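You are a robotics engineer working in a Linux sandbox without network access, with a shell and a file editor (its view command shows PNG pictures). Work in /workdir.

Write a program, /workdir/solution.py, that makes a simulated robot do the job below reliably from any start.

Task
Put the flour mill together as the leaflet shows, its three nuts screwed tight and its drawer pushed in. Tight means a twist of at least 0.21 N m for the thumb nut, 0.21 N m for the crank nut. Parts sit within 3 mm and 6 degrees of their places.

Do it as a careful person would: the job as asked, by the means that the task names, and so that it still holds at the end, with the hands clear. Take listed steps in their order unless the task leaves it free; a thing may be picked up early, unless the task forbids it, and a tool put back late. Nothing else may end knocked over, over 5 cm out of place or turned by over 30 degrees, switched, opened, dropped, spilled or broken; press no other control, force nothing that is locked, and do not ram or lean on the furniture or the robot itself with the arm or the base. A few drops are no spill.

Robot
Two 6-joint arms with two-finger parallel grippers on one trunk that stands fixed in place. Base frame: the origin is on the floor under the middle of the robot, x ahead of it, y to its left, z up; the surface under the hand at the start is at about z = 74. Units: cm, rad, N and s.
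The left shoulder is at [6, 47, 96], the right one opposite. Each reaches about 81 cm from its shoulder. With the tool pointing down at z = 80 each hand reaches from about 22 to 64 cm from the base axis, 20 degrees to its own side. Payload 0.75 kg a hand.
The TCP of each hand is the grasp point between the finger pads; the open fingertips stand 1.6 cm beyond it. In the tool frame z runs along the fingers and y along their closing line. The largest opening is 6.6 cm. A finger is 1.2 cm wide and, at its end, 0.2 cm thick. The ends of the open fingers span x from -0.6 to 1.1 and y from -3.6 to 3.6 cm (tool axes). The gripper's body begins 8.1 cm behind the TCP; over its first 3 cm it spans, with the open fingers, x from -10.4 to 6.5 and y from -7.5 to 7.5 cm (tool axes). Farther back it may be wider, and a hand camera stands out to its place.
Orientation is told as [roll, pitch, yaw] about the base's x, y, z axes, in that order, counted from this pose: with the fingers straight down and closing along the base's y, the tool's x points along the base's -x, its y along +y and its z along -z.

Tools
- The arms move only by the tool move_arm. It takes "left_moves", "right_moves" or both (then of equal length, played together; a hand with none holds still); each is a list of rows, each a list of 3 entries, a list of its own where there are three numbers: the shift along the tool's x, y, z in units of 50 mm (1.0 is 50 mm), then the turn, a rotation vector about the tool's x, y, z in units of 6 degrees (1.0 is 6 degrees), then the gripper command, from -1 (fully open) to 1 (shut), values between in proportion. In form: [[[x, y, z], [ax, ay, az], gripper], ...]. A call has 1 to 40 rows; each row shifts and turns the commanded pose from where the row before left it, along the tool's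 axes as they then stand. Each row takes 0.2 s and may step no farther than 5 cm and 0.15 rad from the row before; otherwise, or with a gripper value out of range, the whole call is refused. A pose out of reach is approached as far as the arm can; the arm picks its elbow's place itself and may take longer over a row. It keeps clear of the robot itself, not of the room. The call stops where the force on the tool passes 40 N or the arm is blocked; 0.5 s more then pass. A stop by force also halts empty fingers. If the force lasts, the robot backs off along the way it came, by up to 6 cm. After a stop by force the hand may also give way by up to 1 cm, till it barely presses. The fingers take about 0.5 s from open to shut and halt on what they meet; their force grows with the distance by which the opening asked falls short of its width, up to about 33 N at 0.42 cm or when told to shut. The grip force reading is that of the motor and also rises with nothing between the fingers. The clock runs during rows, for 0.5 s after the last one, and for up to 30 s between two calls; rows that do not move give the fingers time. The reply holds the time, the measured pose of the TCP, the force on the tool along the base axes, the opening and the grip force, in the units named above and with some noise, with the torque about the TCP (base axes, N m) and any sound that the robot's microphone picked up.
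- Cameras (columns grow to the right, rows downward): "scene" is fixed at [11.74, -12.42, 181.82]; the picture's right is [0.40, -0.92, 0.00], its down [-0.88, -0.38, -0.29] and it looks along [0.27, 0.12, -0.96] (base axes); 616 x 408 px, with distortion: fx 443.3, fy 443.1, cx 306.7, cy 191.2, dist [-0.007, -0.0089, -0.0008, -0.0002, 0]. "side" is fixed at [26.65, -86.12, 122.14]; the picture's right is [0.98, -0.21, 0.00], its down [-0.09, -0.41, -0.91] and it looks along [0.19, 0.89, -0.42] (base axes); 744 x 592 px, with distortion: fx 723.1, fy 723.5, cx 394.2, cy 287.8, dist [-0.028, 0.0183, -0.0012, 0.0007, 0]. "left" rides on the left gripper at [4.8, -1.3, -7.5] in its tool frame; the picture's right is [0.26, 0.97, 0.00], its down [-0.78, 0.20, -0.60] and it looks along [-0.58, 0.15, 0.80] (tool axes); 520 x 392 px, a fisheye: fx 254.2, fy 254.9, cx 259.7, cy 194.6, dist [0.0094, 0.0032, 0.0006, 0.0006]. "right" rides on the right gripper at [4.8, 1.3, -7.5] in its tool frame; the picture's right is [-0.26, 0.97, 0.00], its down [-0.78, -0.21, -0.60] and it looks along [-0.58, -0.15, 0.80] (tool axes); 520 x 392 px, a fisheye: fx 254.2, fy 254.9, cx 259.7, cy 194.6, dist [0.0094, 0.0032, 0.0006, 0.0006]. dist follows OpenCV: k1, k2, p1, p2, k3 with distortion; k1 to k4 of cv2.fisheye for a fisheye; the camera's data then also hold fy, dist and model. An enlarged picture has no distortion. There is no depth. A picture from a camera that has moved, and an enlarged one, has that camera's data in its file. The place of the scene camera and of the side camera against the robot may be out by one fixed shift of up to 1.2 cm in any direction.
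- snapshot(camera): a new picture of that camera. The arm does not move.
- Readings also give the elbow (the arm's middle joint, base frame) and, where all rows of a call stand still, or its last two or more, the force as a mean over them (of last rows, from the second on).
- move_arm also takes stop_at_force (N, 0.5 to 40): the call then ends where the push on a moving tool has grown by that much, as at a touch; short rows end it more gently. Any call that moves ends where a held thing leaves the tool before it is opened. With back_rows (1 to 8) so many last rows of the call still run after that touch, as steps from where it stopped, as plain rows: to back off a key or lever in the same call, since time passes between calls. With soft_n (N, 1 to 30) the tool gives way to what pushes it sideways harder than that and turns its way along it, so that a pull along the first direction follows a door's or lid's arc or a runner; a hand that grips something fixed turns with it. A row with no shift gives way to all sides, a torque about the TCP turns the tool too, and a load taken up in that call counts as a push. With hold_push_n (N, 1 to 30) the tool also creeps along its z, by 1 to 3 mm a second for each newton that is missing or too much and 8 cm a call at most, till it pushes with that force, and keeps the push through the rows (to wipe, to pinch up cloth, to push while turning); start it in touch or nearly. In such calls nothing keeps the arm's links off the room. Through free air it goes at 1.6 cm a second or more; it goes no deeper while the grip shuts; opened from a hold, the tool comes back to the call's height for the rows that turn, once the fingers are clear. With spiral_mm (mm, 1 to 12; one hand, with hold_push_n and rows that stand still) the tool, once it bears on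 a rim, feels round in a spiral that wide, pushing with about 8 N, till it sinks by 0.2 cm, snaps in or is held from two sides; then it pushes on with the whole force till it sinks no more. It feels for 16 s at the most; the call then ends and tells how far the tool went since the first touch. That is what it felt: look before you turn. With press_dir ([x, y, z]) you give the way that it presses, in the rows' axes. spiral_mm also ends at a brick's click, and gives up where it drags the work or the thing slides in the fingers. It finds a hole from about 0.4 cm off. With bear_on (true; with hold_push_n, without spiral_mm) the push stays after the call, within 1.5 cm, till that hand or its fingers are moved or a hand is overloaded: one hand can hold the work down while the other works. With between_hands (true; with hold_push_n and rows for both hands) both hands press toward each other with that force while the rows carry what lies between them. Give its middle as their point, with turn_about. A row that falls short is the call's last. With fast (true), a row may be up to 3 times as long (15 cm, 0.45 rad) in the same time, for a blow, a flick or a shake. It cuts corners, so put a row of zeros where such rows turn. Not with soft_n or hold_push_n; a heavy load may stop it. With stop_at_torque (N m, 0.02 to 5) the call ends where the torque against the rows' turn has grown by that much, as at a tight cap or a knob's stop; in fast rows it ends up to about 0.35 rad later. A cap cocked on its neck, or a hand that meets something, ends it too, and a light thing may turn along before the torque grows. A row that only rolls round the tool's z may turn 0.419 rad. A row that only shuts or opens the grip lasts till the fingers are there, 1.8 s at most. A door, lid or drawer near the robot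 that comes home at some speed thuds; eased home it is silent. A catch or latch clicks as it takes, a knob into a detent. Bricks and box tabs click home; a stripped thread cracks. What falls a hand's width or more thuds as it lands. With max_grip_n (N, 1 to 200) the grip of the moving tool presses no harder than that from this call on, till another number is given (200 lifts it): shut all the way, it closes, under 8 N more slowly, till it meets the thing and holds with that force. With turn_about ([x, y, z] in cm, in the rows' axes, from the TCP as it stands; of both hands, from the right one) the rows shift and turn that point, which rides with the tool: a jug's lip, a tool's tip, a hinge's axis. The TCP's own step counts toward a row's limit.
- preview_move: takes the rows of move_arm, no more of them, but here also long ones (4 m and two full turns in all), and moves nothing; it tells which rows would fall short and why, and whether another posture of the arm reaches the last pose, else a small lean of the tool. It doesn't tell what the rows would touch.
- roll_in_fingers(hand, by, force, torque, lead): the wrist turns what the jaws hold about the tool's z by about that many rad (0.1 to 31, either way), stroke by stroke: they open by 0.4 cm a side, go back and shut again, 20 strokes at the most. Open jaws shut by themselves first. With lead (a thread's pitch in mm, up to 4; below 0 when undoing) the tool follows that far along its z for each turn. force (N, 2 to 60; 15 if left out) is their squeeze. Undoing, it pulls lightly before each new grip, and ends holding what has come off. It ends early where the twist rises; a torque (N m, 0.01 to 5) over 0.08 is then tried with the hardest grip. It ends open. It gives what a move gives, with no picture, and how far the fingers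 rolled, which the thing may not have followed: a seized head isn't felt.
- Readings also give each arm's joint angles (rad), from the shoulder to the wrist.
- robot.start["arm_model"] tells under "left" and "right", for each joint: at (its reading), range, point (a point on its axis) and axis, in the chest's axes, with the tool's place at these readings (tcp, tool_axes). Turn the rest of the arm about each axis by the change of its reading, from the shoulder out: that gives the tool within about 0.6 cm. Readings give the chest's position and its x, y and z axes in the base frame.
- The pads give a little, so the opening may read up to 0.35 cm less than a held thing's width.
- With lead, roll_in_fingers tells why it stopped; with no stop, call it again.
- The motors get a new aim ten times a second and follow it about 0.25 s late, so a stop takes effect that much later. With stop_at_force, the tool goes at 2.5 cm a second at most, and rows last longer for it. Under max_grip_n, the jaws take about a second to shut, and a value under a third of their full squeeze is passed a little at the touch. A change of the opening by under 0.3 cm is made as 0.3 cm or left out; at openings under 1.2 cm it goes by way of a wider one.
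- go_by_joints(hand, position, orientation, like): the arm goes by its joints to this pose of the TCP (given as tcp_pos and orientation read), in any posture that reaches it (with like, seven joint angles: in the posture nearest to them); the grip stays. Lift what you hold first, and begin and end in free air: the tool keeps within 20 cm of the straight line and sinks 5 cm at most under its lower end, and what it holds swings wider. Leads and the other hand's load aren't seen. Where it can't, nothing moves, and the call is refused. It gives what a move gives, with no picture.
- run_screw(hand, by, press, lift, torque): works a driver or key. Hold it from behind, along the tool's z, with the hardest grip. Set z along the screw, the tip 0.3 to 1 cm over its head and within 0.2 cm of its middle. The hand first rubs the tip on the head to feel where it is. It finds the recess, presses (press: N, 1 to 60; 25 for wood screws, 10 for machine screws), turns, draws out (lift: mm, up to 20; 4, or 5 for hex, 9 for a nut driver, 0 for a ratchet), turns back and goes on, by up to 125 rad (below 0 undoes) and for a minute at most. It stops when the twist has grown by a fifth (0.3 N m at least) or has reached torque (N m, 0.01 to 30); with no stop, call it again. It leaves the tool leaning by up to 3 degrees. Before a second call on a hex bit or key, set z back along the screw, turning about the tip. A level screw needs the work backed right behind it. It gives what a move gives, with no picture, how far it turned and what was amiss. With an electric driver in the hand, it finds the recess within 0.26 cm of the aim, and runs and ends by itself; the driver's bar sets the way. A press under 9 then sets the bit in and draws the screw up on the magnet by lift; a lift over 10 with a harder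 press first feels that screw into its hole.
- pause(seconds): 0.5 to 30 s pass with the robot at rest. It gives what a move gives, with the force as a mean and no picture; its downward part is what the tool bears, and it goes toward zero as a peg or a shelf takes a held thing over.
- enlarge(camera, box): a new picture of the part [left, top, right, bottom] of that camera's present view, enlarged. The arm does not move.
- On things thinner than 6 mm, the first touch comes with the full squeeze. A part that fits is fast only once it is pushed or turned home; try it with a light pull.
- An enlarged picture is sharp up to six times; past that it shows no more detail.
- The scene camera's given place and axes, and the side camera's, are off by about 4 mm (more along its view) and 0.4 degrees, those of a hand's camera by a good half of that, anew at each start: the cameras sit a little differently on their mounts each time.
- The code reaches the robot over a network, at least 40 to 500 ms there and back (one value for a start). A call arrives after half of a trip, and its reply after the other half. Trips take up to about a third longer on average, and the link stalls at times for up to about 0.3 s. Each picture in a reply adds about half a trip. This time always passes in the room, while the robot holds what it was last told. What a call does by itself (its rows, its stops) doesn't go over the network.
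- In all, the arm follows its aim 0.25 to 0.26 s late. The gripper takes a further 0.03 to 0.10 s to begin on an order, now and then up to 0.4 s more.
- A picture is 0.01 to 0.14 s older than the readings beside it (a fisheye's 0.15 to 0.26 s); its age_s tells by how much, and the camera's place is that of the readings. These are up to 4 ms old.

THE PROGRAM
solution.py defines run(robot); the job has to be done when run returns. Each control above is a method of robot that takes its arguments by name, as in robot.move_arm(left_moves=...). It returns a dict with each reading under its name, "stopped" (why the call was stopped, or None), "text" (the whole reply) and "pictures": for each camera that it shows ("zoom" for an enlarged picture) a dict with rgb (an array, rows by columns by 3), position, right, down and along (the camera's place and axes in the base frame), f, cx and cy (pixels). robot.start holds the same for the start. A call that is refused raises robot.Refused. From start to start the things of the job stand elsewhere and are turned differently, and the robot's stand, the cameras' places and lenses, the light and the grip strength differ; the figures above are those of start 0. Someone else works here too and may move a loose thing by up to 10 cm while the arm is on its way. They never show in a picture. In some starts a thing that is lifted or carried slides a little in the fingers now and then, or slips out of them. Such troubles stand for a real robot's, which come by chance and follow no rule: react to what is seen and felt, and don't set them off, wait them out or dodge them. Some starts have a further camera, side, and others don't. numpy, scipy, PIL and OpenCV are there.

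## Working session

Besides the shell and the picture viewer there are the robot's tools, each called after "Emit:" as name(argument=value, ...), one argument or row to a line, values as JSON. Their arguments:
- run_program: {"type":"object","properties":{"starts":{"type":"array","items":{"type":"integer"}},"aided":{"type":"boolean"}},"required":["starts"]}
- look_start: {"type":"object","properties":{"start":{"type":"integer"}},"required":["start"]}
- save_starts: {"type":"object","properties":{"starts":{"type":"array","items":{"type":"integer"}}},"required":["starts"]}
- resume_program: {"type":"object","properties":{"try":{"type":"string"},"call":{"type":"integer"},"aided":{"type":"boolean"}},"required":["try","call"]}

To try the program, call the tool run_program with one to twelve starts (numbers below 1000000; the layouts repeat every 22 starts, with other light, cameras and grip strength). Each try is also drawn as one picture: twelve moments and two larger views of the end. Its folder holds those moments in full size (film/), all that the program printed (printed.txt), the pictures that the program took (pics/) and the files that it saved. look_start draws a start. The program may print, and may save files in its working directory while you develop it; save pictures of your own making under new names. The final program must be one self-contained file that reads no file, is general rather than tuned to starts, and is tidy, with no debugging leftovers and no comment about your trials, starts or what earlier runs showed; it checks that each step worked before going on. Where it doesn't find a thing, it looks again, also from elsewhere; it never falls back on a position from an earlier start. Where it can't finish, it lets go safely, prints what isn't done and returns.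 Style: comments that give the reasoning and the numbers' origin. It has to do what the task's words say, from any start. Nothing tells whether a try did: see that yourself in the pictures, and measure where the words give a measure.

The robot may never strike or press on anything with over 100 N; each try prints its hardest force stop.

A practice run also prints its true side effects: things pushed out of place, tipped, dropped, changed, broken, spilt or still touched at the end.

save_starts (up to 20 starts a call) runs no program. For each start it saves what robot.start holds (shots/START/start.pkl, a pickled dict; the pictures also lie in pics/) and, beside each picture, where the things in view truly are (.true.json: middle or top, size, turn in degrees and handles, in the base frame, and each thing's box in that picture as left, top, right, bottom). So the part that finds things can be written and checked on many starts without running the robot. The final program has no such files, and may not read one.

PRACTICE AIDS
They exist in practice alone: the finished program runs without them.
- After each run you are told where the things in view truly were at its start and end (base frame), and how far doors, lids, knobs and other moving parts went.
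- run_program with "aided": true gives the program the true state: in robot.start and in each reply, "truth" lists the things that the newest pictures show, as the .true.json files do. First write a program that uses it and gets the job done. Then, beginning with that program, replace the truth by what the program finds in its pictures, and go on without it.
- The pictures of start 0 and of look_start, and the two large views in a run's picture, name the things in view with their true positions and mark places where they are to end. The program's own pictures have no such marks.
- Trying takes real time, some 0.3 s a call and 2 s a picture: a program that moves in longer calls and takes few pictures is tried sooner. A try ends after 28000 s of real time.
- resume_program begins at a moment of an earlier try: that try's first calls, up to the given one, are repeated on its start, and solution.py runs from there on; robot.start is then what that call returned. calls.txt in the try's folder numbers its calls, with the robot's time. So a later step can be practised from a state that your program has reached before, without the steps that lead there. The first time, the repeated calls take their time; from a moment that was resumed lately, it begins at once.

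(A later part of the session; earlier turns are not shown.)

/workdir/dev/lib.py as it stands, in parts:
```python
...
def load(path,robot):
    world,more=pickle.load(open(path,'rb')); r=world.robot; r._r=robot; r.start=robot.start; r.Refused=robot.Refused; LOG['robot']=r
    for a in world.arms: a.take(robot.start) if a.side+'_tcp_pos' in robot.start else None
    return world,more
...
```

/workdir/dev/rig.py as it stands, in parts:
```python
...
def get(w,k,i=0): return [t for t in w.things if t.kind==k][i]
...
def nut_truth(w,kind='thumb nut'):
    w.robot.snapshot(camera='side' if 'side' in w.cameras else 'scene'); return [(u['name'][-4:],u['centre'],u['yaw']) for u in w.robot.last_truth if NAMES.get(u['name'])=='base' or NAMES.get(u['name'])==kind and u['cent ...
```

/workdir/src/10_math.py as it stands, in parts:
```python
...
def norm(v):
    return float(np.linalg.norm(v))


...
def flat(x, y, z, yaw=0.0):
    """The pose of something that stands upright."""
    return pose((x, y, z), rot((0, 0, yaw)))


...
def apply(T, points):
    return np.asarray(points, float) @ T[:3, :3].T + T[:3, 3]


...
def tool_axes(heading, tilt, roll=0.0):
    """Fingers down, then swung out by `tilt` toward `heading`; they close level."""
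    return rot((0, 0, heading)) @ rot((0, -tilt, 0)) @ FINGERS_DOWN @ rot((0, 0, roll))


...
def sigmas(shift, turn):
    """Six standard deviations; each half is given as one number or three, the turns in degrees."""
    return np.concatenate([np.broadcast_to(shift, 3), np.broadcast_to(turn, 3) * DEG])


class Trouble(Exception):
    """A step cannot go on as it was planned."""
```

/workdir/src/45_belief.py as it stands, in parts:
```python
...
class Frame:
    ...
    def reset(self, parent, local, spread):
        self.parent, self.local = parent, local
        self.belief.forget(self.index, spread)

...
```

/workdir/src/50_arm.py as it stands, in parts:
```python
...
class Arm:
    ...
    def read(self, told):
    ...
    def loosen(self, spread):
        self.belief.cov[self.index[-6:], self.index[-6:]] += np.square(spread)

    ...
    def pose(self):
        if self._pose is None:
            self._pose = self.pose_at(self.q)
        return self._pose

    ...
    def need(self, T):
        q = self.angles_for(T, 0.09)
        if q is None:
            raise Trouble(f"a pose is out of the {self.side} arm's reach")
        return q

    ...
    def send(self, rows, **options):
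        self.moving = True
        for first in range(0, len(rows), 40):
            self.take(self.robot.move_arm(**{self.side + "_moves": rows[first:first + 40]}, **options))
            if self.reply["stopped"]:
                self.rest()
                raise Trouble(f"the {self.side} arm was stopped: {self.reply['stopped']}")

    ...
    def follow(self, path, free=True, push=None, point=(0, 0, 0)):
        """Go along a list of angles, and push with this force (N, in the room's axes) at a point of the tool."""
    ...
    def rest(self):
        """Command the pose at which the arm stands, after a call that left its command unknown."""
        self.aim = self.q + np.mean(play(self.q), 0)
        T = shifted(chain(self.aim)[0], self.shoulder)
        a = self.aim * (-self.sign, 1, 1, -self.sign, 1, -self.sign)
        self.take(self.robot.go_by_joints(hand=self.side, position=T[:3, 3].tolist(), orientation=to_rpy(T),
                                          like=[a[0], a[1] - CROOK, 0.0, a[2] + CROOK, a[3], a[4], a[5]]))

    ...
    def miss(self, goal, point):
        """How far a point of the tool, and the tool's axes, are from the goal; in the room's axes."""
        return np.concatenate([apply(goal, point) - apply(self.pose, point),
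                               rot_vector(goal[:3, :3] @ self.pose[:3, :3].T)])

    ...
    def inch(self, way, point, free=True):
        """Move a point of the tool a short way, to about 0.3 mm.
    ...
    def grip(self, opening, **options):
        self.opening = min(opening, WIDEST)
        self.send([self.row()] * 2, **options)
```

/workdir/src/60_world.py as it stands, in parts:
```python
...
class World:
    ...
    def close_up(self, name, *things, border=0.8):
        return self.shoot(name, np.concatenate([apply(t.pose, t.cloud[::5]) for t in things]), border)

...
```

```bash
cd /workdir; cat dev/lib.py dev/rig.py; cat solution.py; cat src/30_vision.py
```

```text
"""Development: loads src/*.py into one namespace, with logging hooks."""
import glob, os, pickle, sys, time, json
for _f in sorted(glob.glob('/workdir/src/*.py')): exec(compile(open(_f).read(),_f,'exec'))
np.set_printoptions(precision=2,suppress=True,linewidth=200)
cv2.setNumThreads(1)
NAMES={'flour mill base':'base','bushing':'bushing','spindle':'spindle','cone burr':'burr','burr housing':'housing','hopper':'hopper','spacer':'spacer','bridge bar':'bridge','crank':'crank','thumb nut':'thumb nut','crank nut':'crank nut','flour drawer':'drawer','mill parts board':'board'}
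def true_pose(t):
    T=flat(t['centre'][0],t['centre'][1],t['foot_top_z'][0],t['yaw']*DEG)
    return T@pose((-4.89,0,0)) if t['name']=='crank' else T
def draw(pic,items,gamma=0.6):
    im=np.uint8(255*(pic.rgb/255.)**gamma).copy()
    for px,col in items:
        for x,y in px: cv2.circle(im,(int(round(x*16)),int(round(y*16))),10,col,-1,cv2.LINE_AA,4)
    return im
class Counted:
    """Counts calls, keeps the newest truth."""
    def __init__(s,robot,n=0): s._r=robot; s.n=n; s.start=robot.start; s.Refused=robot.Refused; s.truth={}; s.clock=0
    def __getattr__(s,name):
        if name.startswith('_'): raise AttributeError(name)
        f=getattr(s._r,name)
        def call(**kw):
            s.n+=1; r=f(**kw); s.clock=r.get('clock',s.clock)
            if 'truth' in r: s.last_truth=r['truth']
            return r
        return call
    def __getstate__(s): return dict(n=s.n,start=None,truth={},clock=s.clock)
LOG=dict(fits=[],pic=None,n=0,robot=None,items=[],text=[])
_fit=fit
def flush():
    if LOG['pic'] is not None and LOG['items']:
        os.makedirs('ov',exist_ok=True); im=draw(LOG['pic'],LOG['items'])
        for k,t in enumerate(LOG['text']): cv2.putText(im,t,(3,12+13*k),0,0.42,(255,0,255),1,cv2.LINE_AA)
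        cv2.imwrite('ov/%04d.jpg'%LOG['n'],im[...,::-1])
    LOG['items']=[]; LOG['text']=[]
def prior_key(name): return LOG['n'],name
def fit(picture,mesh,T,prior,screens):
    t0=time.process_time(); m=_fit(picture,mesh,T,prior,screens)
    if LOG['robot'] is None: return m
    if picture is not LOG['pic']: flush(); LOG['pic']=picture; LOG['n']=LOG['robot'].n
    name=getattr(mesh,'name','fingers')
    if m is None: return m
    T1=T@twist(m.twist); p,d=outline(picture,mesh,T1,screens,5)
    if LOG.get('last')==prior_key(name) and LOG['items'] and m.support<LOG['sup']+0.04 and norm(T[:3,3]-LOG['T'][:3,3])<0.01: return m
    LOG['T']=T
    LOG['items'].append((picture.project(apply(T1,p)),(0,255,0) if m.support>0.3 else (255,0,0)))
    LOG['text'].append('%d %s sup %.2f odd %.1f'%(LOG['n'],name,m.support,m.oddness))
    print('   fit %d %-9s %s f%4d sup %.2f odd %.1f n %4d d'%(LOG['n'],name,picture.camera.name[:2],picture.f,m.support,m.oddness,m.count),np.r_[m.twist[:3]*10,m.twist[3:]/DEG].round(1),'%.2fs'%(time.process_time()-t0))
    LOG['last']=prior_key(name); LOG['sup']=m.support
    if m.support>0.25:
        os.makedirs('fits',exist_ok=True)
        if picture.camera.arm: pickle.dump(dict(name=name,T=T1,prior=prior,screens=None if screens is None else screens.astype(np.float32),pic={k:getattr(picture,k) for k in ('f','fy','centre','model','dist','told')},png=cv2.imencode('.jpg',picture.rgb,[1,97])[1]),open('fits/%04d_%s.pkl'%(LOG['n'],name.replace(' ','')),'wb'))
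    return m
def save(world,tag,**more):
    flush(); os.makedirs('state',exist_ok=True); n=world.robot.n
    pickle.dump((world,more),open('state/%04d_%s.pkl'%(n,tag),'wb')); print('== saved',n,tag,'clock',world.robot.clock)
def load(path,robot):
    world,more=pickle.load(open(path,'rb')); r=world.robot; r._r=robot; r.start=robot.start; r.Refused=robot.Refused; LOG['robot']=r
    for a in world.arms: a.take(robot.start) if a.side+'_tcp_pos' in robot.start else None
    return world,more
def show_truth(world,*things):
    tr=world.robot.snapshot(camera='side' if 'side' in world.cameras else 'scene').get('truth',[])
    for th in things:
        c=apply(th.pose,th.mesh.middle); cand=[t for t in tr if NAMES.get(t['name'])==th.kind]
        if not cand: print('   truth: no',th.kind); continue
        t=min(cand,key=lambda t:norm(c-t['centre'])); print('   truth',th.kind,t['centre'],'yaw',t['yaw'],'tilt',t['tilt'],'| belief',c,'yaw %.1f tilt %.1f'%(yaw_of(th.pose)/DEG,lean_of(th.pose)/DEG))
"""Aided set-up for trying primitives."""
import sys; sys.path.insert(0,'/workdir/dev')
import lib
from lib import *
def setup(robot):
    robot=Counted(robot); LOG['robot']=robot
    w=World(robot); w.surroundings=[]
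    for a in w.arms:
        a.rest(); w.set_camera(a)
        a.follow(joint_line(a.q,a.need(pose((27,52*a.sign,110),tool_axes(0,0)))))
    truth=robot.snapshot(camera='scene')['truth']
    truth+=[t for t in robot.start['truth'] if t['name'] not in [u['name'] for u in truth]]
    for t in truth:
        if t['name'] in NAMES:
            k=NAMES[t['name']]; th=w.add(k,KINDS[k].mesh()); th.mesh.name=k; th.known=True
            th.reset(None,true_pose(t),sigmas((.3,.3,.01),(.05,.05,1.5)))
    w.base=get(w,'base'); w.base.seat_z=0
    w.look('scene',w.base)
    if 'side' in w.cameras: w.look('side',w.base)
    return w
def get(w,k,i=0): return [t for t in w.things if t.kind==k][i]
def choose(w,th,seat,rise,arms=None):
    best=None
    for a in arms or w.arms:
        A=options(w,a,th,th.pose,3); B=options(w,a,th,seat,rise)
        for h in A:
            if h in B and (best is None or A[h][0]+B[h][0]>best[0]): best=(A[h][0]+B[h][0],a,h,A[h][1],B[h][1])
    print('choose',th.kind,best and (round(best[0],2),best[1].side,best[2],round(best[3]/DEG),round(best[4]/DEG)))
    return best
def park(w,a): travel(w,a,pose((27,45*a.sign,108),tool_axes(0,0.2)))
def take(w,th,seat,rise,arms=None,lift=3):
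    _,a,h,t0,t1=choose(w,th,seat,rise,arms)
    o=w.other(a)
    if abs(o.pose[1,3])<35: park(w,o)
    th.local=spun(th.local,t0); A=np.eye(len(w.belief.cov)); A[np.ix_(th.index,th.index)]=adjoint(flat(0,0,0,-t0)); w.belief.cov=A@w.belief.cov@A.T
    pick(w,a,th,hand_on(th.kind,h),lift)
    print('in hand',untwist(hand_on(th.kind,h)@th.local)*[10,10,10,57,57,57],'gap',a.gap)
    return a,t1
def put(w,a,seat,gates,low=0):
    way=Way(w,a,seat)
    travel(w,a,way.hand_at(gates[0]+2.5)); survey(w,a); way.sight(gates[0])
    lower(way,gates,low); return way
def finish(w,way):
    a=way.arm; th=a.held
    print(let_go(w,a,w.base),'rel',th.local[:3,3],'lean %.1f yaw %.1f'%(lean_of(th.local)/DEG,yaw_of(th.local)/DEG)); show_truth(w,th,w.base)
    th.reset(w.base,flat(*way.seat[:3,3],yaw_of(th.local)),sigmas((.03,.03,.02),(.25,.25,2)))
def stack(w,k,i,x,z,gates,ref=None,lift=3,arms=None):
    th=get(w,k,i); b=w.base; print('#####',k,i)
    seat=flat(x,0,z,yaw_of(get(w,ref).local) if ref else 0)
    a,turn=take(w,th,b.pose@seat,gates[0]+2.5,arms,lift); seat=spun(seat,turn); save(w,'held_'+k.replace(' ',''),seat=seat,side=a.side)
    finish(w,put(w,a,seat,gates)); save(w,k.replace(' ',''))
CHAIN=[('bushing',1,0,5.75,[1.05]),
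 ('spindle',0,0,5.85,[1.8]),
 ('burr',0,0,8.2,[13.15,2.45],'spindle'),
 ('housing',0,0,6.8,[12.2]),
 ('spacer',0,-5.6,7.56,[11.44]),('spacer',1,5.6,7.56,[11.44]),
 ('hopper',0,0,10.72,[10.6,0.68]),
 ('bridge',0,0,16.36,[5.0,2.64]),
 ('bushing',0,0,16.31,[5.04,1.05])]
def respin(w,th,t0):
    th.local=spun(th.local,t0); A=np.eye(len(w.belief.cov)); A[np.ix_(th.index,th.index)]=adjoint(flat(0,0,0,-t0)); w.belief.cov=A@w.belief.cov@A.T
def nut_on(w,k,i,x,z,gate,stop,arms=None):
    th=get(w,k,i); b=w.base; print('#####',k,i); seat=flat(x,0,z)
    a,turn=take(w,th,b.pose@seat,gate+2.5,arms,3); way=Way(w,a,spun(seat,turn))
    travel(w,a,way.hand_at(gate+2.5)); survey(w,a); way.sight(gate)
    way.go(gate+1.0,free=True); edge_down(way,gate,True); work_down(way,gate-0.4,0.3,1.5); way.sink(stop,0.5,3.0); print('on at',way.offset[:3],way.offset[3:]/DEG)
    print(let_go(w,a,w.base),'rel',th.local[:3,3],'lean %.1f'%(lean_of(th.local)/DEG)); show_truth(w,th,b)
    return a,th,seat
def peek(w,pts,kinds=(),cam='side',border=3.0):
    p=w.shoot(cam,pts,border); LOG['k']=LOG.get('k',0)+1
    cv2.imwrite('w%02d.png'%LOG['k'],p.rgb[...,::-1])
    print('   peek',LOG['k'],[(t['name'][-6:],t['centre'],t['yaw'],t['tilt']) for t in w.robot.last_truth if NAMES.get(t['name']) in kinds])
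def nut_truth(w,kind='thumb nut'):
    w.robot.snapshot(camera='side' if 'side' in w.cameras else 'scene'); return [(u['name'][-4:],u['centre'],u['yaw']) for u in w.robot.last_truth if NAMES.get(u['name'])=='base' or NAMES.get(u['name'])==kind and u['centre'][2]>80]
import sys; sys.path.insert(0,'/workdir/dev')
from rig import *
def run(robot):
    w,more=load(glob.glob('/workdir/runs/037_start0/state/*upright_nearly.pkl')[0],robot)
    a=w.arms[1]; th=get(w,'thumb nut',1); b=w.base; tip=(PAD_X,0,TIP)
    def yaw(): return [u for u in nut_truth(w) if u[0]==' nut' and u[1][1]<0][0][1:]
    def check(s=0.08):
        b.loosen(sigmas((s,s,0),(0,0,5*s))); p=w.close_up('right',th,border=2.0); w.see(p,th); w.see(p,get(w,'bridge'))
    def G(head,tilt,ahead,z):
        R=tool_axes(head*DEG,tilt*DEG); return pose(apply(flat(*th.pose[:3,3],head*DEG),(tilt/70-0.49+ahead,0,z))-R@CORNER,R)
    def sweep(h0,h1,g,step=0.1,free=False):
        n=int(abs(h1-h0)*DEG/step)+1; a.follow([a.need(G(h,*g)) for h in np.linspace(h0,h1,n+1)[1:]],free)
    def goto(h,g):
        a.follow(a.line(G(h,*g),1.5))
    def centre(h,g):
        check()
        for _ in range(2): a.inch(a.miss(G(h,*g),tip)[:3],tip)
    def stroke(h0,h1,g,step=0.1,tag=''):
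        goto(h0,g); centre(h0,g); a.grip(0); g0=a.gap
        try: sweep(h0,h1,g,step)
        except Trouble as t: print('   ',t)
        m=a.reply['right_moment'][2]; g1=a.gap; a.grip(4.2)
        print(tag,g,'step',step,'gap',g0,g1,'Mz',m,yaw())
    up=(10,0.1,0.35); a.follow([a.need(G(75,*up))*k+a.q*(1-k) for k in np.linspace(0,1,21)[1:]])
    th.reset(b,flat(5.6,0,17.38),sigmas((.02,.02,.03),.1))
    stroke(75,10,up); stroke(75,10,up); stroke(75,10,up); stroke(75,10,up,tag='first'); save(w,'snug')
    for g,step in ((up,0.1),(up,0.03),((35,0,0.5),0.1),((35,0.3,0.3),0.1),((35,0.6,0.25),0.1),((20,0.2,0.3),0.1),((42,0.4,0.25),0.1)):
        stroke(30,55,g,tag='loosen'); stroke(75,10,g,step,'tight '); stroke(75,10,g,step,'again ')

# ---------------------------------------------------------------------------
# Pictures: finding a mesh's edges in them
# ---------------------------------------------------------------------------

class Picture:
    """One picture with its lens. Points are given in the camera's own axes."""

    def __init__(self, data):
        self.rgb = np.asarray(data["rgb"])[..., :3]
        self.height, self.width = self.rgb.shape[:2]
        self.f, self.fy = data["f"], data.get("fy", data["f"])
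        self.centre = np.array([data["cx"], data["cy"]])
        self.model, self.dist = data.get("model"), data.get("dist")
        u, _, v = np.linalg.svd(np.array([data["right"], data["down"], data["along"]], float).T)
        self.told = pose(data["position"], u @ v)
        # The root evens out the contrast of black and of bright parts.
        self.tone = np.sqrt(self.rgb.astype(np.float32) + 12)
        self._blurred, self._fields = {}, {}

    def project(self, points):
        x, y, z = np.moveaxis(np.asarray(points, float), -1, 0)
        k = self.dist
        if self.model == "fisheye":
            r = np.maximum(np.hypot(x, y), 1e-9)
            t = np.arctan2(r, z)
            scale = t * (1 + k[0] * t ** 2 + k[1] * t ** 4 + k[2] * t ** 6 + k[3] * t ** 8) / r
            x, y = x * scale, y * scale
        else:
            z = np.maximum(z, 1e-3)
            x, y = x / z, y / z
            if k is not None:
                r2 = np.minimum(x * x + y * y, 1.5)
                g = 1 + k[0] * r2 + k[1] * r2 ** 2 + k[4] * r2 ** 3
                x, y = (x * g + 2 * k[2] * x * y + k[3] * (r2 + 2 * x * x),
                        y * g + k[2] * (r2 + 2 * y * y) + 2 * k[3] * x * y)
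        return np.stack([self.f * x, self.fy * y], -1) + self.centre

    def ray(self, pixels):
        pixels = np.asarray(pixels, float)
        aim = pixels
        for _ in range(6):
            x, y = np.moveaxis((aim - self.centre) / (self.f, self.fy), -1, 0)
            if self.model == "fisheye":
                t = np.maximum(np.hypot(x, y), 1e-9)
                ray = np.stack([x * np.sin(t) / t, y * np.sin(t) / t, np.cos(t)], -1)
            else:
                ray = unit(np.stack([x, y, np.ones_like(x)], -1))
            aim = aim + pixels - self.project(ray)
        return ray

    def holds(self, pixels, margin=3):
        inside = ((pixels >= margin) & (pixels <= (self.width - 1 - margin, self.height - 1 - margin))).all(-1)
        if self.model == "fisheye":  # beyond 64 degrees lies the lens's dark rim
            inside &= np.linalg.norm(pixels - self.centre, axis=-1) < 1.12 * self.f
        return inside

    def blurred(self, sigma):
        if sigma not in self._blurred:
            self._blurred[sigma] = cv2.GaussianBlur(self.tone, (0, 0), sigma)
        return self._blurred[sigma]

    def fields(self, shrink):
        """For eight directions, how clearly an edge runs across each at each pixel (0 to 1)."""
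        if shrink not in self._fields:
            size = (self.width // shrink, self.height // shrink)
            small = cv2.resize(self.tone[:size[1] * shrink, :size[0] * shrink], size, interpolation=cv2.INTER_AREA)
            small = cv2.GaussianBlur(small, (0, 0), 0.8)
            gx, gy = cv2.Sobel(small, cv2.CV_32F, 1, 0, scale=1 / 8), cv2.Sobel(small, cv2.CV_32F, 0, 1, scale=1 / 8)
            xx, xy, yy = (gx * gx).mean(2), (gx * gy).mean(2), (gy * gy).mean(2)
            power = xx + yy + 1e-9
            strength = power / (power + 0.01 + 2 * np.median(power))
            layers = []
            for a in np.arange(8) * math.pi / 8:
                share = (xx * math.cos(a) ** 2 + xy * math.sin(2 * a) + yy * math.sin(a) ** 2) / power
                layer = strength * share ** 6
                # What is as strong all around is texture, not an edge.
                layers.append(cv2.GaussianBlur(layer, (0, 0), 0.7) - 0.7 * cv2.blur(layer, (11, 11)))
            self._fields[shrink] = layers
        return self._fields[shrink]

    def edges_across(self, pixels, normals, reach):
        """Along each normal: the offsets of the picture's edges, and their clearness (0 if none)."""
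        stride = max(1.0, reach / 14)
        steps = np.arange(-int(reach / stride) - 2, int(reach / stride) + 3) * stride
        tangents = np.c_[-normals[:, 1], normals[:, 0]]
        grid = (pixels[:, None, None] + steps[None, :, None, None] * normals[:, None, None]
                + (np.arange(-2, 3) * 1.5 * stride ** 0.5)[None, None, :, None] * tangents[:, None, None])
        grid = grid.astype(np.float32).reshape(len(pixels), -1, 2)
        strip = cv2.remap(self.blurred(round(0.7 * stride, 1)), grid, None, cv2.INTER_LINEAR,
                          borderMode=cv2.BORDER_REPLICATE).reshape(len(pixels), len(steps), 5, 3)
        profile = strip.mean(2)
        across = np.linalg.norm(profile[:, 2:] - profile[:, :-2], axis=-1) / 2
        along = np.linalg.norm(strip[:, 1:-1, 3:].sum(2) - strip[:, 1:-1, :2].sum(2), axis=-1) / 9
        before, here, after = across[:, :-2], across[:, 1:-1], across[:, 2:]
        floor = max(0.05, 2.5 * np.quantile(across, 0.3))
        peak = (here >= before) & (here > after) & (here > floor) & (here > 1.8 * along[:, 1:-1] * stride ** 0.5)
        offsets = steps[2:-2] + stride * 0.5 * (before - after) / np.minimum(before - 2 * here + after, -1e-6)
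        return np.where(peak, offsets, 0.0), np.where(peak, here ** 2 / (here ** 2 + 6 * floor ** 2), 0.0)


def hidden(points, triangles, slack=0.12):
    """Which points lie behind one of the triangles; all in the camera's axes."""
    normal = np.cross(triangles[:, 1] - triangles[:, 0], triangles[:, 2] - triangles[:, 0])
    level = (normal * triangles[:, 0]).sum(1)
    facing = (level < 0) & (triangles[:, :, 2].max(1) > 0.5)
    triangles, normal, level = triangles[facing], normal[facing], level[facing]
    result = np.zeros(len(points), bool)
    if not len(points) or not len(triangles):
        return result
    spots = (points[:, :2] / points[:, 2:]).astype(np.float32)
    corners = (triangles[:, :, :2] / np.maximum(triangles[:, :, 2:], 1e-3)).astype(np.float32)
    low, high = corners.min(1), corners.max(1)
    near = np.flatnonzero((high >= spots.min(0)).all(1) & (low <= spots.max(0)).all(1))
    x, y = spots[:, :1], spots[:, 1:]
    i, j = np.nonzero((x >= low[near, 0]) & (x <= high[near, 0]) & (y >= low[near, 1]) & (y <= high[near, 1]))
    j = near[j]
    sides = np.cross(triangles, np.roll(triangles, -1, 1))
    inside = (np.einsum("nk,nsk->ns", points[i], sides[j]) < 0).all(1)
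    i, j = i[inside], j[inside]
    share = level[j] / np.minimum((normal[j] * points[i]).sum(1), -1e-12)
    result[i[(1 - share) * np.linalg.norm(points[i], axis=1) > slack]] = True
    return result


def outline(picture, mesh, T, screens=None, spacing=6.0, most=700, margin=3):
    """Points on the mesh's visible edges, with the edges' directions, in the mesh's own axes.

    T is the mesh's pose in the camera's axes, `screens` are other things' triangles there.
    """
    a, b, n0, n1 = np.moveaxis(mesh.edges, 1, 0)
    sight = unit(inverse(T)[:3, 3] - (a + b) / 2)
    f0, f1 = (n0 * sight).sum(1), (n1 * sight).sum(1)
    shown = (f0 * f1 < 0) | (mesh.crease & (np.minimum(f0, f1) > 0.03))
    a, b = a[shown], b[shown]
    ends = apply(T, np.stack([a, b]))
    length = np.linalg.norm(unit(ends[0]) - unit(ends[1]), axis=1) * picture.f
    total = np.cumsum(length)
    if not len(total) or total[-1] < spacing:
        return np.zeros((0, 3)), np.zeros((0, 3))
    marks = np.arange(spacing / 2, total[-1], spacing)
    k = np.searchsorted(total, marks)
    points = b[k] + ((total[k] - marks) / length[k])[:, None] * (a[k] - b[k])
    seen = apply(T, points)
    keep = np.flatnonzero((seen[:, 2] > 1.0) & picture.holds(picture.project(seen), margin))
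    if len(keep) > 2 * most:
        keep = keep[np.linspace(0, len(keep) - 1, 2 * most).astype(int)]
    own = apply(T, mesh.triangles)
    keep = keep[~hidden(seen[keep], own if screens is None else np.concatenate([own, screens]))]
    return points[keep], unit(b[k] - a[k])[keep]


def in_picture(picture, T, points, directions):
    """The points' pixels, and their edges' normals there."""
    pixels = picture.project(apply(T, points))
    along = unit(picture.project(apply(T, points + 0.01 * directions)) - pixels)
    return pixels, np.c_[-along[:, 1], along[:, 0]]


def slide_scores(picture, pixels, normals, reach, shrink):
    """How well the edges match for each shift of up to `reach` pixels, in steps of `shrink`."""
    layers = picture.fields(shrink)
    height, width = layers[0].shape
    n = int(reach / shrink) + 1
    scores = np.zeros((2 * n + 1, 2 * n + 1), np.float32)
    kinds = np.round(np.arctan2(normals[:, 1], normals[:, 0]) * 8 / math.pi).astype(int) % 8
    for (x, y), kind in zip(np.round((pixels + 0.5) / shrink - 0.5).astype(int).tolist(), kinds.tolist()):
        x0, x1, y0, y1 = max(x - n, 0), min(x + n + 1, width), max(y - n, 0), min(y + n + 1, height)
        if x0 < x1 and y0 < y1:
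            scores[y0 - y + n:y1 - y + n, x0 - x + n:x1 - x + n] += layers[kind][y0:y1, x0:x1]
    return scores / max(len(pixels), 1), np.arange(-n, n + 1) * float(shrink)


def pixel_slopes(picture, T, points, normals):
    """How far each point moves along its normal in the picture for a twist of the mesh."""
    seen = apply(T, points)
    pixels = picture.project(seen)
    slope = np.stack([((picture.project(seen + 1e-3 * T[:3, k]) - pixels) * normals).sum(1)
                      for k in range(3)], 1) / 1e-3
    return np.c_[slope, np.cross(points, slope)]


def snap(offsets, clearness, moved, sigma):
    """For each point the likely offset of its edge in the picture, and how sure that match is."""
    weights = clearness * np.exp(-0.5 * ((offsets - moved[:, None]) / sigma) ** 2)
    total = weights.sum(1)
    return (weights * offsets).sum(1) / np.maximum(total, 1e-9), total / (total + 0.15)
```

View /workdir/start0/pics/000_scene.png

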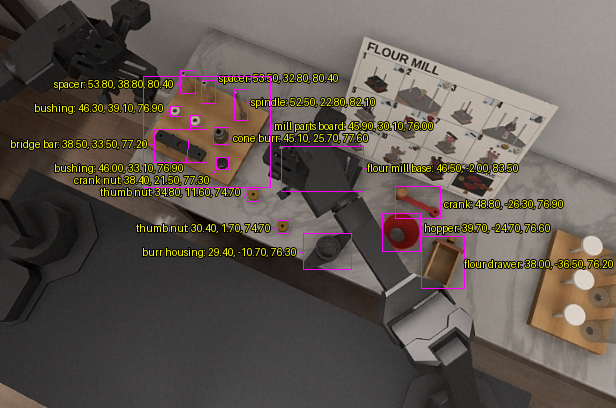

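```bash
cd /workdir; python3 dev/layouts.py; cat dev/layouts.py; ls runs | tail -50 | tr '\n' ' '; ls runs/031_start0 runs/039_start0
```

```text
0 bas(46,-2,-92) boa(45,30) hou(29,-10,-30) hop(39,-24) cra(48,-26,87) dra(38,-36,87) thu(34,11) thu(30,1) side
1 bas(47,3,-89) boa(41,32) hou(31,-22,-43) hop(31,-8) cra(44,-22,71) dra(44,-38,-135) thu(50,-11) thu(31,4) side
2 bas(45,-8,-90) boa(53,21) hou(45,-50,-67) hop(41,-33) cra(32,-14,-1) dra(32,-53,-14) thu(33,-8) thu(60,3) side
3 bas(46,8,-90) boa(45,40) hou(30,-12,111) hop(44,-12) cra(49,-27,113) dra(33,-29,43) thu(27,7) thu(34,1) side
4 bas(51,9,-93) boa(45,38) hou(38,6,-101) hop(51,-16) cra(40,-39,50) dra(37,-22,23) thu(39,-9) thu(45,21) side
5 bas(47,-11,-90) boa(41,18) hou(32,-14,118) hop(47,-29) cra(36,-31,-74) dra(41,-56,-149) thu(35,-1) thu(43,0) side
6 bas(46,-6,-90) hou(34,-15,-93) hop(45,-26) cra(46,-40,43) dra(33,-39,108) thu(32,-2) thu(35,-26) side
7 bas(47,8,-89) boa(44,33) hou(29,-12,-95) hop(40,-7) cra(33,-37,151) dra(39,-24,-168) thu(30,6) thu(34,13) side
8 bas(45,0,-88) boa(40,29) hou(32,-17,-93) hop(47,-18) cra(40,-31,-83) dra(31,-36,165) thu(55,12) thu(33,-2) side
9 bas(46,-5,-90) boa(37,25) hou(31,-3,135) hop(46,-29) cra(33,-29,131) dra(37,-50,-98) thu(50,-18) thu(52,8) side
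10 bas(47,-4,93) hou(40,-41,178) hop(48,-23) cra(54,-49,89) dra(39,-58,-13) thu(36,-9) thu(35,-28) side
11 bas(51,-12,-90) boa(47,18) hou(37,-38,-62) hop(52,-32) cra(37,-19,137) dra(50,-49,-151) thu(46,0) thu(36,-7) side
12 bas(56,3,-90) hou(42,-22,-69) hop(56,-23) cra(41,-1,179) dra(50,-40,30) thu(41,14) thu(39,3) side
13 bas(46,-2,-90) boa(38,30) hou(32,-12,117) hop(47,-19) cra(47,-45,-136) dra(35,-36,-162) thu(34,13) thu(51,10) side
14 bas(44,-4,-90) hou(30,-24,94) hop(41,-22) cra(32,-51,114) dra(44,-50,-175) thu(33,-9) thu(32,6) side
15 bas(54,1,-90) hou(46,-19,93) hop(56,-21) cra(60,-34,-92) dra(45,-44,-29) thu(40,4) thu(41,-3) side
16 bas(50,-14,-87) hou(38,-28,5) hop(52,-33) cra(55,-50,89) dra(39,-50,33) thu(38,-12) thu(39,-7) side
17 bas(47,-1,-87) boa(52,28) hou(37,-27,15) hop(31,3) cra(50,-44,-88) dra(37,-47,114) thu(31,-17) thu(59,4) side
18 bas(46,-2,-89) boa(48,24) hou(31,-25,119) hop(45,-21) cra(51,-39,-97) dra(39,-40,-86) thu(32,-14) thu(36,-7) side
19 bas(57,10,-92) boa(60,37) hou(42,-18,100) hop(54,-6) cra(42,7,28) dra(45,-35,-15) thu(41,-4) thu(42,17) side
20 bas(54,2,-90) boa(50,29) hou(43,-27,-120) hop(57,-26) cra(41,-12,157) dra(52,-48,171) thu(41,-1) thu(40,10) side
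21 bas(46,-8,-90) boa(44,28) hou(34,-26,34) hop(31,-8) cra(46,-46,116) dra(33,-41,158) thu(36,5) thu(54,3) side
import sys; sys.path.insert(0,'/workdir/dev')
from lib import *
def truth_of(s):
    seen={}
    for f in sorted(glob.glob(f'/workdir/shots/{s}/pics/*.true.json')):
        d=json.load(open(f)); d=d if isinstance(d,list) else d.get('things',d)
        for t in d: seen[(t['name'],tuple(t['centre']))]=t
    return list(seen.values())
if __name__=='__main__':
    for s in range(22):
        tr=truth_of(s); out=[]
        for k in ('base','board','housing','hopper','crank','drawer','thumb nut'):
            for t in tr:
                if NAMES.get(t['name'])==k: out.append('%s(%d,%d%s)'%(k[:3],t['centre'][0],t['centre'][1],',%d'%t['yaw'] if k in('base','housing','crank','drawer') else ''))
        st=pickle.load(open(f'/workdir/shots/{s}/start.pkl','rb'))
        print(s,' '.join(out),'side' if 'side' in st['pictures'] else '')
003_start0 004_start0 005_start10 006_start0 007_start0 007_start3 008_start21 009_start21 010_start12 010_start13 010_start20 010_start34 011_start3 012_start0 012_start3 013_start0 014_start0 015_start0 015_start3 016_start0 017_start0 018_start0 019_start0 020_start0 021_start0 022_start0 022_start3 023_start0 024_start0 024_start1 025_start0 026_start0 026_start1 027_start1 028_start0 029_start0 030_start0 031_start0 032_start0 033_start0 034_start0 035_start0 036_start0 037_start0 038_start0 039_start0 runs/031_start0:
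calls.txt
film
film.png
fits
ov
pics
printed.txt
solution.py
state

runs/039_start0:
calls.txt
film
film.png
fits
ov
pics
printed.txt
solution.py
state
```

```bash
cd /workdir; python3 - <<'E'
import re
s=open('src/50_arm.py').read()
s=s.replace('''            if self.reply["stopped"]:
                self.rest()
                raise Trouble(f"the {self.side} arm was stopped: {self.reply['stopped']}")''','''            why = self.reply["stopped"]
            if why:
                self.rest()
                raise Trouble(f"the {self.side} arm was stopped: {why}")''')
open('src/50_arm.py','w').write(s)
E
echo 0 > /workdir/dev/counter
cat > solution.py <<'E'
import sys; sys.path.insert(0,'/workdir/dev')
from rig import *
def run(robot):
    k=int(open('/workdir/dev/counter').read()); open('/workdir/dev/counter','w').write(str(k+1))
    w,more=load(glob.glob('/workdir/runs/037_start0/state/*upright_nearly.pkl')[0],robot)
    a=w.arms[1]; th=get(w,'thumb nut',1); b=w.base; tip=(PAD_X,0,TIP)
    def yaw():
        t=nut_truth(w); return [u for u in t if u[0]==' nut' and u[1][1]<0][0][1:],[u for u in t if u[0]=='base'][0][1:]
    def check(s=0.08):
        b.loosen(sigmas((s,s,0),(0,0,5*s))); p=w.close_up('right',th,border=2.0); w.see(p,th); w.see(p,get(w,'bridge'))
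    def G(head,tilt,ahead,z):
        R=tool_axes(head*DEG,tilt*DEG); return pose(apply(flat(*th.pose[:3,3],head*DEG),(tilt/70-0.49+ahead,0,z))-R@CORNER,R)
    def sweep(h0,h1,g,step=0.1,free=False):
        n=int(abs(h1-h0)*DEG/step)+1; a.follow([a.need(G(h,*g)) for h in np.linspace(h0,h1,n+1)[1:]],free)
    def centre(h,g):
        check()
        for _ in range(2):
            m=a.miss(G(h,*g),tip)[:3]
            if norm(m)>0.06: a.inch(m,tip)
    def Mz():
        M=np.array(a.reply['right_moment']); F=np.array(a.reply['right_ft_force']); r=(a.pose[:3,3]-th.pose[:3,3])/100
        return round(M[2],2), round(M[2]+np.cross(r,F)[2],2), F
    def stroke(h0,h1,g,step=0.1,tag='',shut=True):
        centre(h0,g)
        if shut: a.grip(0)
        g0=a.gap
        try: sweep(h0,h1,g,step,not shut)
        except Trouble as t: print('   ',t)
        m=Mz(); g1=a.gap; miss=a.miss(G(h1,*g),tip)*[1,1,1,57,57,57]; snd=a.reply.get('sound'); a.grip(4.2)
        print(tag,g,'gap',g0,g1,'Mz',*m,'miss',miss.round(1),yaw(),snd); sweep(h1,h0,g,0.14,True)
    g,step=[((35,0.05,0.4),0.13),((42,0.0,0.4),0.13),((22,0.05,0.4),0.13),((35,0.05,0.4),0.04)][k]
    th.reset(b,flat(5.6,0,17.38),sigmas((.02,.02,.03),.1))
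    a.follow([a.need(G(75,*g))*k+a.q*(1-k) for k in np.linspace(0,1,21)[1:]])
    stroke(75,10,g,step,'air',False)
    for i in range(7): stroke(75,10,g,step,str(i))
E
```

```text
(no output)
```

Emit:
resume_program(
  try="037_start0",
  call=713,
  aided=true,
)

```text
start 0: the program ran to its end; ended at 1035 s after 72 calls; force stops 0; side effects: none; picture: runs/040_start0/film.png
truly, at the start (base frame, cm): flour mill base middle [46.5, -2.0, 83.5], turned -92.0 degrees; flour drawer middle [38.0, -36.5, 76.2], turned 87.0 degrees; bushing middle [46.3, 39.1, 76.9], turned -93.0 degrees; bushing middle [46.0, 33.1, 76.9], turned -93.0 degrees; spindle middle [52.5, 22.8, 82.1], turned -93.0 degrees; cone burr middle [45.1, 25.7, 77.6], turned -93.0 degrees; burr housing middle [29.4, -10.7, 76.3], turned -30.0 degrees; hopper middle [39.7, -24.7, 76.6], turned -153.0 degrees; spacer middle [53.8, 38.8, 80.4], turned -93.0 degrees; spacer middle [53.5, 32.8, 80.4], turned -93.0 degrees; bridge bar middle [38.5, 33.5, 77.2], turned -93.0 degrees; crank middle [48.8, -26.3, 76.9], turned 87.0 degrees; thumb nut middle [34.8, 11.6, 74.7], turned 65.0 degrees; thumb nut middle [30.4, 1.7, 74.7], turned -32.0 degrees; crank nut middle [38.4, 21.5, 77.3], turned 87.0 degrees; mill parts board middle [45.9, 30.1, 76.0], turned -93.0 degrees
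truly, at the end (base frame, cm): flour mill base middle [47.2, -4.0, 83.5], turned -94.0 degrees; flour drawer middle [38.0, -36.5, 76.2], turned 87.0 degrees; bushing middle [47.3, -4.0, 91.3], turned 129.0 degrees; spindle middle [47.3, -4.0, 87.6], turned 176.0 degrees; cone burr middle [47.4, -4.1, 83.8], turned 176.0 degrees; burr housing middle [47.3, -4.0, 83.1], turned 86.0 degrees; hopper middle [47.3, -4.0, 87.3], turned -94.0 degrees; spacer middle [47.6, 1.6, 86.0], turned 174.0 degrees; spacer middle [46.9, -9.6, 86.0], turned 180.0 degrees; bridge bar middle [47.2, -4.0, 90.9], turned 87.0 degrees; crank middle [48.8, -26.3, 76.9], turned 87.0 degrees; thumb nut middle [47.6, 1.6, 92.2], turned -2.0 degrees; thumb nut middle [46.9, -9.6, 92.1], turned -13.0 degrees; crank nut middle [38.4, 21.5, 77.3], turned 87.0 degrees; flour mill leaflet middle [64.9, -21.7, 87.3], turned -89.0 degrees; mill parts board middle [45.9, 30.2, 76.0], turned -93.0 degrees
.6, 92.2], -175.0), ([47.8, -3.0, 83.5], -86.0)) None
   fit 724 thumb nut ri f 589 sup 0.15 odd 1.8 n  217 d [ 0.3  1.4 -1.4 -0.  -0.1  0.2] 0.10s
   fit 724 bridge    ri f 589 sup 0.28 odd 4.3 n  199 d [2.  5.6 0.6 0.3 0.2 0.7] 0.07s
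0 (35, 0.05, 0.4) gap 2.51 2.51 Mz 0.06 0.04 [-0.4 -4.7  0.1] miss [-0.5  0.3 -0.2 -0.4  0.2  0.9] (([48.1, -8.7, 92.2], 121.0), ([47.7, -3.1, 83.5], -86.0)) None
   fit 733 thumb nut ri f 592 sup 0.65 odd 5.7 n  228 d [ 1.8 10.3 -0.1  0.1  0.3  1.4] 0.10s
   fit 733 bridge    ri f 592 sup 0.76 odd 4.9 n  194 d [ 0.3 -3.2  0.  -0.1 -0.3  3.1] 0.14s
1 (35, 0.05, 0.4) gap 2.51 2.51 Mz 0.08 0.08 [-1.2 -2.7 -3.4] miss [-0.2  0.  -0.  -0.7  0.4  0.1] (([48.1, -8.7, 92.2], 76.0), ([47.7, -3.1, 83.5], -86.0)) None
   fit 742 thumb nut ri f 575 sup 0.71 odd 1.6 n  217 d [ 0.4  1.2 -0.3  0.1  0.2  0.1] 0.09s
   fit 742 bridge    ri f 575 sup 0.76 odd 3.0 n  147 d [ 0.   0.3  0.   0.  -0.1 -0.1] 0.08s
2 (35, 0.05, 0.4) gap 2.71 2.54 Mz 0.02 0.02 [-4.3 -5.6 -1.9] miss [-0.1  0.   0.1 -0.2  0.   0.2] (([48.1, -8.7, 92.1], 28.0), ([47.7, -3.1, 83.5], -86.0)) None
   fit 751 thumb nut ri f 579 sup 0.70 odd 1.3 n  219 d [ 0.2  0.7 -0.3  0.1  0.2  0. ] 0.13s
   fit 751 bridge    ri f 579 sup 0.76 odd 2.2 n  143 d [ 0.1  0.2 -0.   0.  -0.1 -0.1] 0.06s
3 (35, 0.05, 0.4) gap 2.71 2.57 Mz 0.63 0.63 [-0.7 -4.4  0.3] miss [-0.2 -0.1 -0.2  1.   1.  -2.1] (([48.2, -8.7, 92.1], -2.0), ([47.7, -3.1, 83.5], -86.0)) None
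   fit 760 thumb nut ri f 585 sup 0.63 odd 1.0 n  219 d [-0.2  0.3 -0.2  0.1  0.2 -0. ] 0.11s
   fit 760 bridge    ri f 585 sup 0.78 odd 1.9 n  142 d [ 0.1 -0.  -0.   0.  -0.1  0.1] 0.06s
4 (35, 0.05, 0.4) gap 2.61 2.28 Mz 0.11 0.11 [ 3.7 -0.6 -3.1] miss [-0.8  0.1 -0.1 -0.   1.1 -0. ] (([47.7, -9.0, 92.1], -5.0), ([47.5, -3.4, 83.5], -88.0)) None
   fit 769 thumb nut ri f 580 sup 0.71 odd 4.5 n  235 d [ 2.8 -4.6 -0.3  0.1  0.2 -0.5] 0.07s
   fit 769 bridge    ri f 580 sup 0.70 odd 4.6 n  169 d [ 0.3  1.8  0.1 -0.1 -0.1 -2. ] 0.04s
5 (35, 0.05, 0.4) gap 2.64 2.38 Mz 0.35 0.36 [ 4.3 -1.5 -0.2] miss [-0.5  0.3 -0.1  0.1  1.1 -0.2] (([47.3, -9.3, 92.1], -9.0), ([47.4, -3.7, 83.5], -91.0)) None
   fit 778 thumb nut ri f 587 sup 0.68 odd 5.6 n  245 d [ 4.2 -5.4 -0.3  0.1  0.2 -0.5] 0.13s
   fit 778 bridge    ri f 587 sup 0.70 odd 5.5 n  166 d [ 0.3  2.1  0.1 -0.1 -0.1 -2.3] 0.06s
6 (35, 0.05, 0.4) gap 2.67 2.48 Mz 0.38 0.39 [ 4.7 -0.8 -0.6] miss [-0.5  0.2 -0.   0.4  0.8 -0.8] (([46.9, -9.6, 92.1], -13.0), ([47.2, -4.0, 83.5], -94.0)) None
```

Emit:
resume_program(
  try="037_start0",
  call=713,
  aided=true,
)

```text
start 0: the program ran to its end; ended at 1036 s after 72 calls; force stops 0; side effects: none; picture: runs/041_start0/film.png
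truly, at the start (base frame, cm): flour mill base middle [46.5, -2.0, 83.5], turned -92.0 degrees; flour drawer middle [38.0, -36.5, 76.2], turned 87.0 degrees; bushing middle [46.3, 39.1, 76.9], turned -93.0 degrees; bushing middle [46.0, 33.1, 76.9], turned -93.0 degrees; spindle middle [52.5, 22.8, 82.1], turned -93.0 degrees; cone burr middle [45.1, 25.7, 77.6], turned -93.0 degrees; burr housing middle [29.4, -10.7, 76.3], turned -30.0 degrees; hopper middle [39.7, -24.7, 76.6], turned -153.0 degrees; spacer middle [53.8, 38.8, 80.4], turned -93.0 degrees; spacer middle [53.5, 32.8, 80.4], turned -93.0 degrees; bridge bar middle [38.5, 33.5, 77.2], turned -93.0 degrees; crank middle [48.8, -26.3, 76.9], turned 87.0 degrees; thumb nut middle [34.8, 11.6, 74.7], turned 65.0 degrees; thumb nut middle [30.4, 1.7, 74.7], turned -32.0 degrees; crank nut middle [38.4, 21.5, 77.3], turned 87.0 degrees; mill parts board middle [45.9, 30.1, 76.0], turned -93.0 degrees
truly, at the end (base frame, cm): flour mill base middle [47.1, -4.5, 83.5], turned -99.0 degrees; flour drawer middle [38.0, -36.5, 76.2], turned 87.0 degrees; bushing middle [47.1, -4.5, 91.3], turned 127.0 degrees; spindle middle [47.1, -4.6, 87.6], turned 172.0 degrees; cone burr middle [47.1, -4.6, 83.8], turned 172.0 degrees; burr housing middle [47.1, -4.6, 83.1], turned 81.0 degrees; hopper middle [47.1, -4.5, 87.3], turned -98.0 degrees; spacer middle [47.9, 1.0, 86.0], turned 169.0 degrees; spacer middle [46.2, -10.1, 86.0], turned 175.0 degrees; bridge bar middle [47.0, -4.5, 90.9], turned 82.0 degrees; crank middle [48.8, -26.3, 76.9], turned 87.0 degrees; thumb nut middle [47.9, 1.0, 92.2], turned -7.0 degrees; thumb nut middle [46.2, -10.0, 92.1], turned -20.0 degrees; crank nut middle [38.4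, 21.5, 77.3], turned 87.0 degrees; flour mill leaflet middle [64.9, -21.7, 87.3], turned -89.0 degrees; mill parts board middle [45.9, 30.2, 76.0], turned -93.0 degrees
4, -8.6, 92.2], 110.0), ([47.9, -3.0, 83.5], -85.0)) None
   fit 724 thumb nut ri f 592 sup 0.15 odd 2.4 n  218 d [-3.7 -0.2  0.5  0.   0.  -0. ] 0.10s
   fit 724 bridge    ri f 592 sup 0.26 odd 4.6 n  186 d [1.9 6.  1.1 0.3 0.2 1. ] 0.08s
0 (42, 0.0, 0.4) gap 2.67 2.51 Mz 0.17 0.16 [-0.8 -7.2  1.1] miss [-0.4  0.4 -0.2  0.1  0.2  0.3] (([48.2, -8.7, 92.1], 33.0), ([47.8, -3.1, 83.5], -86.0)) None
   fit 733 thumb nut ri f 597 sup 0.18 odd 2.1 n  218 d [-2.8 -1.6  0.9 -0.1  0.  -0.2] 0.09s
   fit 733 bridge    ri f 597 sup 0.31 odd 3.6 n  173 d [ 1.5  4.4 -0.7  0.1 -0.2  1.5] 0.07s
1 (42, 0.0, 0.4) gap 2.71 2.57 Mz 0.52 0.52 [ -2.9 -11.7   3.7] miss [-0.2  0.5 -0.2  1.8  0.3 -1.6] (([47.9, -8.9, 92.1], -4.0), ([47.6, -3.3, 83.5], -87.0)) None
   fit 742 thumb nut ri f 598 sup 0.60 odd 4.8 n  228 d [ 3.3  8.2 -0.8  0.1  0.4  1.2] 0.05s
   fit 742 bridge    ri f 598 sup 0.77 odd 4.1 n  185 d [ 0.4 -2.2  0.1 -0.1 -0.5  2.1] 0.07s
2 (42, 0.0, 0.4) gap 2.64 2.38 Mz 0.12 0.13 [ 4.1 -1.6 -3.7] miss [-0.6  0.3 -0.   0.   0.5 -0.1] (([47.4, -9.2, 92.1], -10.0), ([47.4, -3.6, 83.5], -90.0)) None
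   fit 751 thumb nut ri f 583 sup 0.63 odd 4.8 n  232 d [ 3.7 -4.2 -0.4  0.2  0.3 -0.4] 0.09s
   fit 751 bridge    ri f 583 sup 0.71 odd 5.9 n  158 d [ 0.5  2.1  0.1 -0.3 -0.2 -2.5] 0.06s
3 (42, 0.0, 0.4) gap 2.71 2.48 Mz 0.45 0.45 [ 1.9 -3.3  0.6] miss [-0.5  0.3 -0.1  0.1  0.7 -0.3] (([47.0, -9.6, 92.1], -14.0), ([47.3, -4.0, 83.5], -93.0)) None
   fit 760 thumb nut ri f 591 sup 0.62 odd 5.4 n  236 d [ 4.1 -5.1 -0.2  0.1  0.3 -0.5] 0.13s
   fit 760 bridge    ri f 591 sup 0.66 odd 5.6 n  160 d [ 0.4  2.   0.1 -0.2 -0.1 -2.3] 0.07s
4 (42, 0.0, 0.4) gap 2.71 2.48 Mz 0.43 0.45 [6.2 0.8 0. ] miss [-0.5  0.2 -0.1  0.1  0.9 -1. ] (([46.7, -9.8, 92.1], -16.0), ([47.2, -4.2, 83.5], -95.0)) None
   fit 769 thumb nut ri f 599 sup 0.64 odd 4.0 n  230 d [ 3.  -3.6 -0.3  0.1  0.2 -0.4] 0.08s
   fit 769 bridge    ri f 599 sup 0.71 odd 5.0 n  151 d [ 0.5  1.7  0.1 -0.2 -0.1 -2. ] 0.07s
5 (42, 0.0, 0.4) gap 2.71 2.48 Mz 0.4 0.42 [ 6.1 -0.2 -0.2] miss [-0.5  0.2 -0.1  0.1  0.7 -0.3] (([46.4, -9.9, 92.1], -18.0), ([47.1, -4.4, 83.5], -97.0)) None
   fit 778 thumb nut ri f 599 sup 0.65 odd 3.6 n  228 d [ 3.  -3.1 -0.2  0.1  0.2 -0.3] 0.10s
   fit 778 bridge    ri f 599 sup 0.68 odd 4.1 n  156 d [ 0.2  1.5  0.  -0.2 -0.1 -1.7] 0.06s
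6 (42, 0.0, 0.4) gap 2.71 2.48 Mz 0.33 0.35 [ 6.   0.2 -0.6] miss [-0.6  0.2 -0.2 -0.1  1.  -0.1] (([46.2, -10.0, 92.1], -20.0), ([47.1, -4.5, 83.5], -99.0)) None
```

```bash
cd /workdir; grep -v '   fit' runs/041_start0/printed.txt; grep -h -i -E 'crack|click|thud' runs/*/calls.txt | head; head -c 1500 runs/041_start0/calls.txt | tail -c 600; tail -3 runs/041_start0/calls.txt
```

```text
air (42, 0.0, 0.4) gap 4.22 4.19 Mz 0.04 0.11 [-5.3 -5.6 -0.3] miss [ 0.6 -0.5 -0.  -0.2  0.  -0.8] (([48.4, -8.6, 92.2], 110.0), ([47.9, -3.0, 83.5], -85.0)) None
0 (42, 0.0, 0.4) gap 2.67 2.51 Mz 0.17 0.16 [-0.8 -7.2  1.1] miss [-0.4  0.4 -0.2  0.1  0.2  0.3] (([48.2, -8.7, 92.1], 33.0), ([47.8, -3.1, 83.5], -86.0)) None
1 (42, 0.0, 0.4) gap 2.71 2.57 Mz 0.52 0.52 [ -2.9 -11.7   3.7] miss [-0.2  0.5 -0.2  1.8  0.3 -1.6] (([47.9, -8.9, 92.1], -4.0), ([47.6, -3.3, 83.5], -87.0)) None
2 (42, 0.0, 0.4) gap 2.64 2.38 Mz 0.12 0.13 [ 4.1 -1.6 -3.7] miss [-0.6  0.3 -0.   0.   0.5 -0.1] (([47.4, -9.2, 92.1], -10.0), ([47.4, -3.6, 83.5], -90.0)) None
3 (42, 0.0, 0.4) gap 2.71 2.48 Mz 0.45 0.45 [ 1.9 -3.3  0.6] miss [-0.5  0.3 -0.1  0.1  0.7 -0.3] (([47.0, -9.6, 92.1], -14.0), ([47.3, -4.0, 83.5], -93.0)) None
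4 (42, 0.0, 0.4) gap 2.71 2.48 Mz 0.43 0.45 [6.2 0.8 0. ] miss [-0.5  0.2 -0.1  0.1  0.9 -1. ] (([46.7, -9.8, 92.1], -16.0), ([47.2, -4.2, 83.5], -95.0)) None
5 (42, 0.0, 0.4) gap 2.71 2.48 Mz 0.4 0.42 [ 6.1 -0.2 -0.2] miss [-0.5  0.2 -0.1  0.1  0.7 -0.3] (([46.4, -9.9, 92.1], -18.0), ([47.1, -4.4, 83.5], -97.0)) None
6 (42, 0.0, 0.4) gap 2.71 2.48 Mz 0.33 0.35 [ 6.   0.2 -0.6] miss [-0.6  0.2 -0.2 -0.1  1.  -0.1] (([46.2, -10.0, 92.1], -20.0), ([47.1, -4.5, 83.5], -99.0)) None
.9 s move_arm
52 64.0 s pause
53 64.0 s enlarge
54 64.3 s snapshot
55 66.3 s move_arm
56 70.6 s move_arm
57 71.7 s pause
58 71.7 s snapshot
59 72.1 s enlarge
60 73.6 s move_arm
61 74.7 s pause
62 74.7 s snapshot
63 76.1 s move_arm
64 77.0 s move_arm
65 78.2 s move_arm
66 79.7 s move_arm
67 80.8 s pause
68 80.8 s snapshot
69 87.7 s move_arm
70 88.8 s pause
71 88.8 s snapshot
72 89.1 s snapshot
73 90.6 s move_arm
74 91.5 s move_arm
75 92.6 s pause
76 92.6 s snapshot
77 93.9 s move_arm
78 94.8 s move_arm
79 96.0 s move_arm
80 96.8 s move_arm
81 98.8 s move_arm
82 100.5 s move_arm
83 101.6 s pause783 1033.7 s move_arm
784 1033.7 s snapshot
785 1036.2 s move_arm
```

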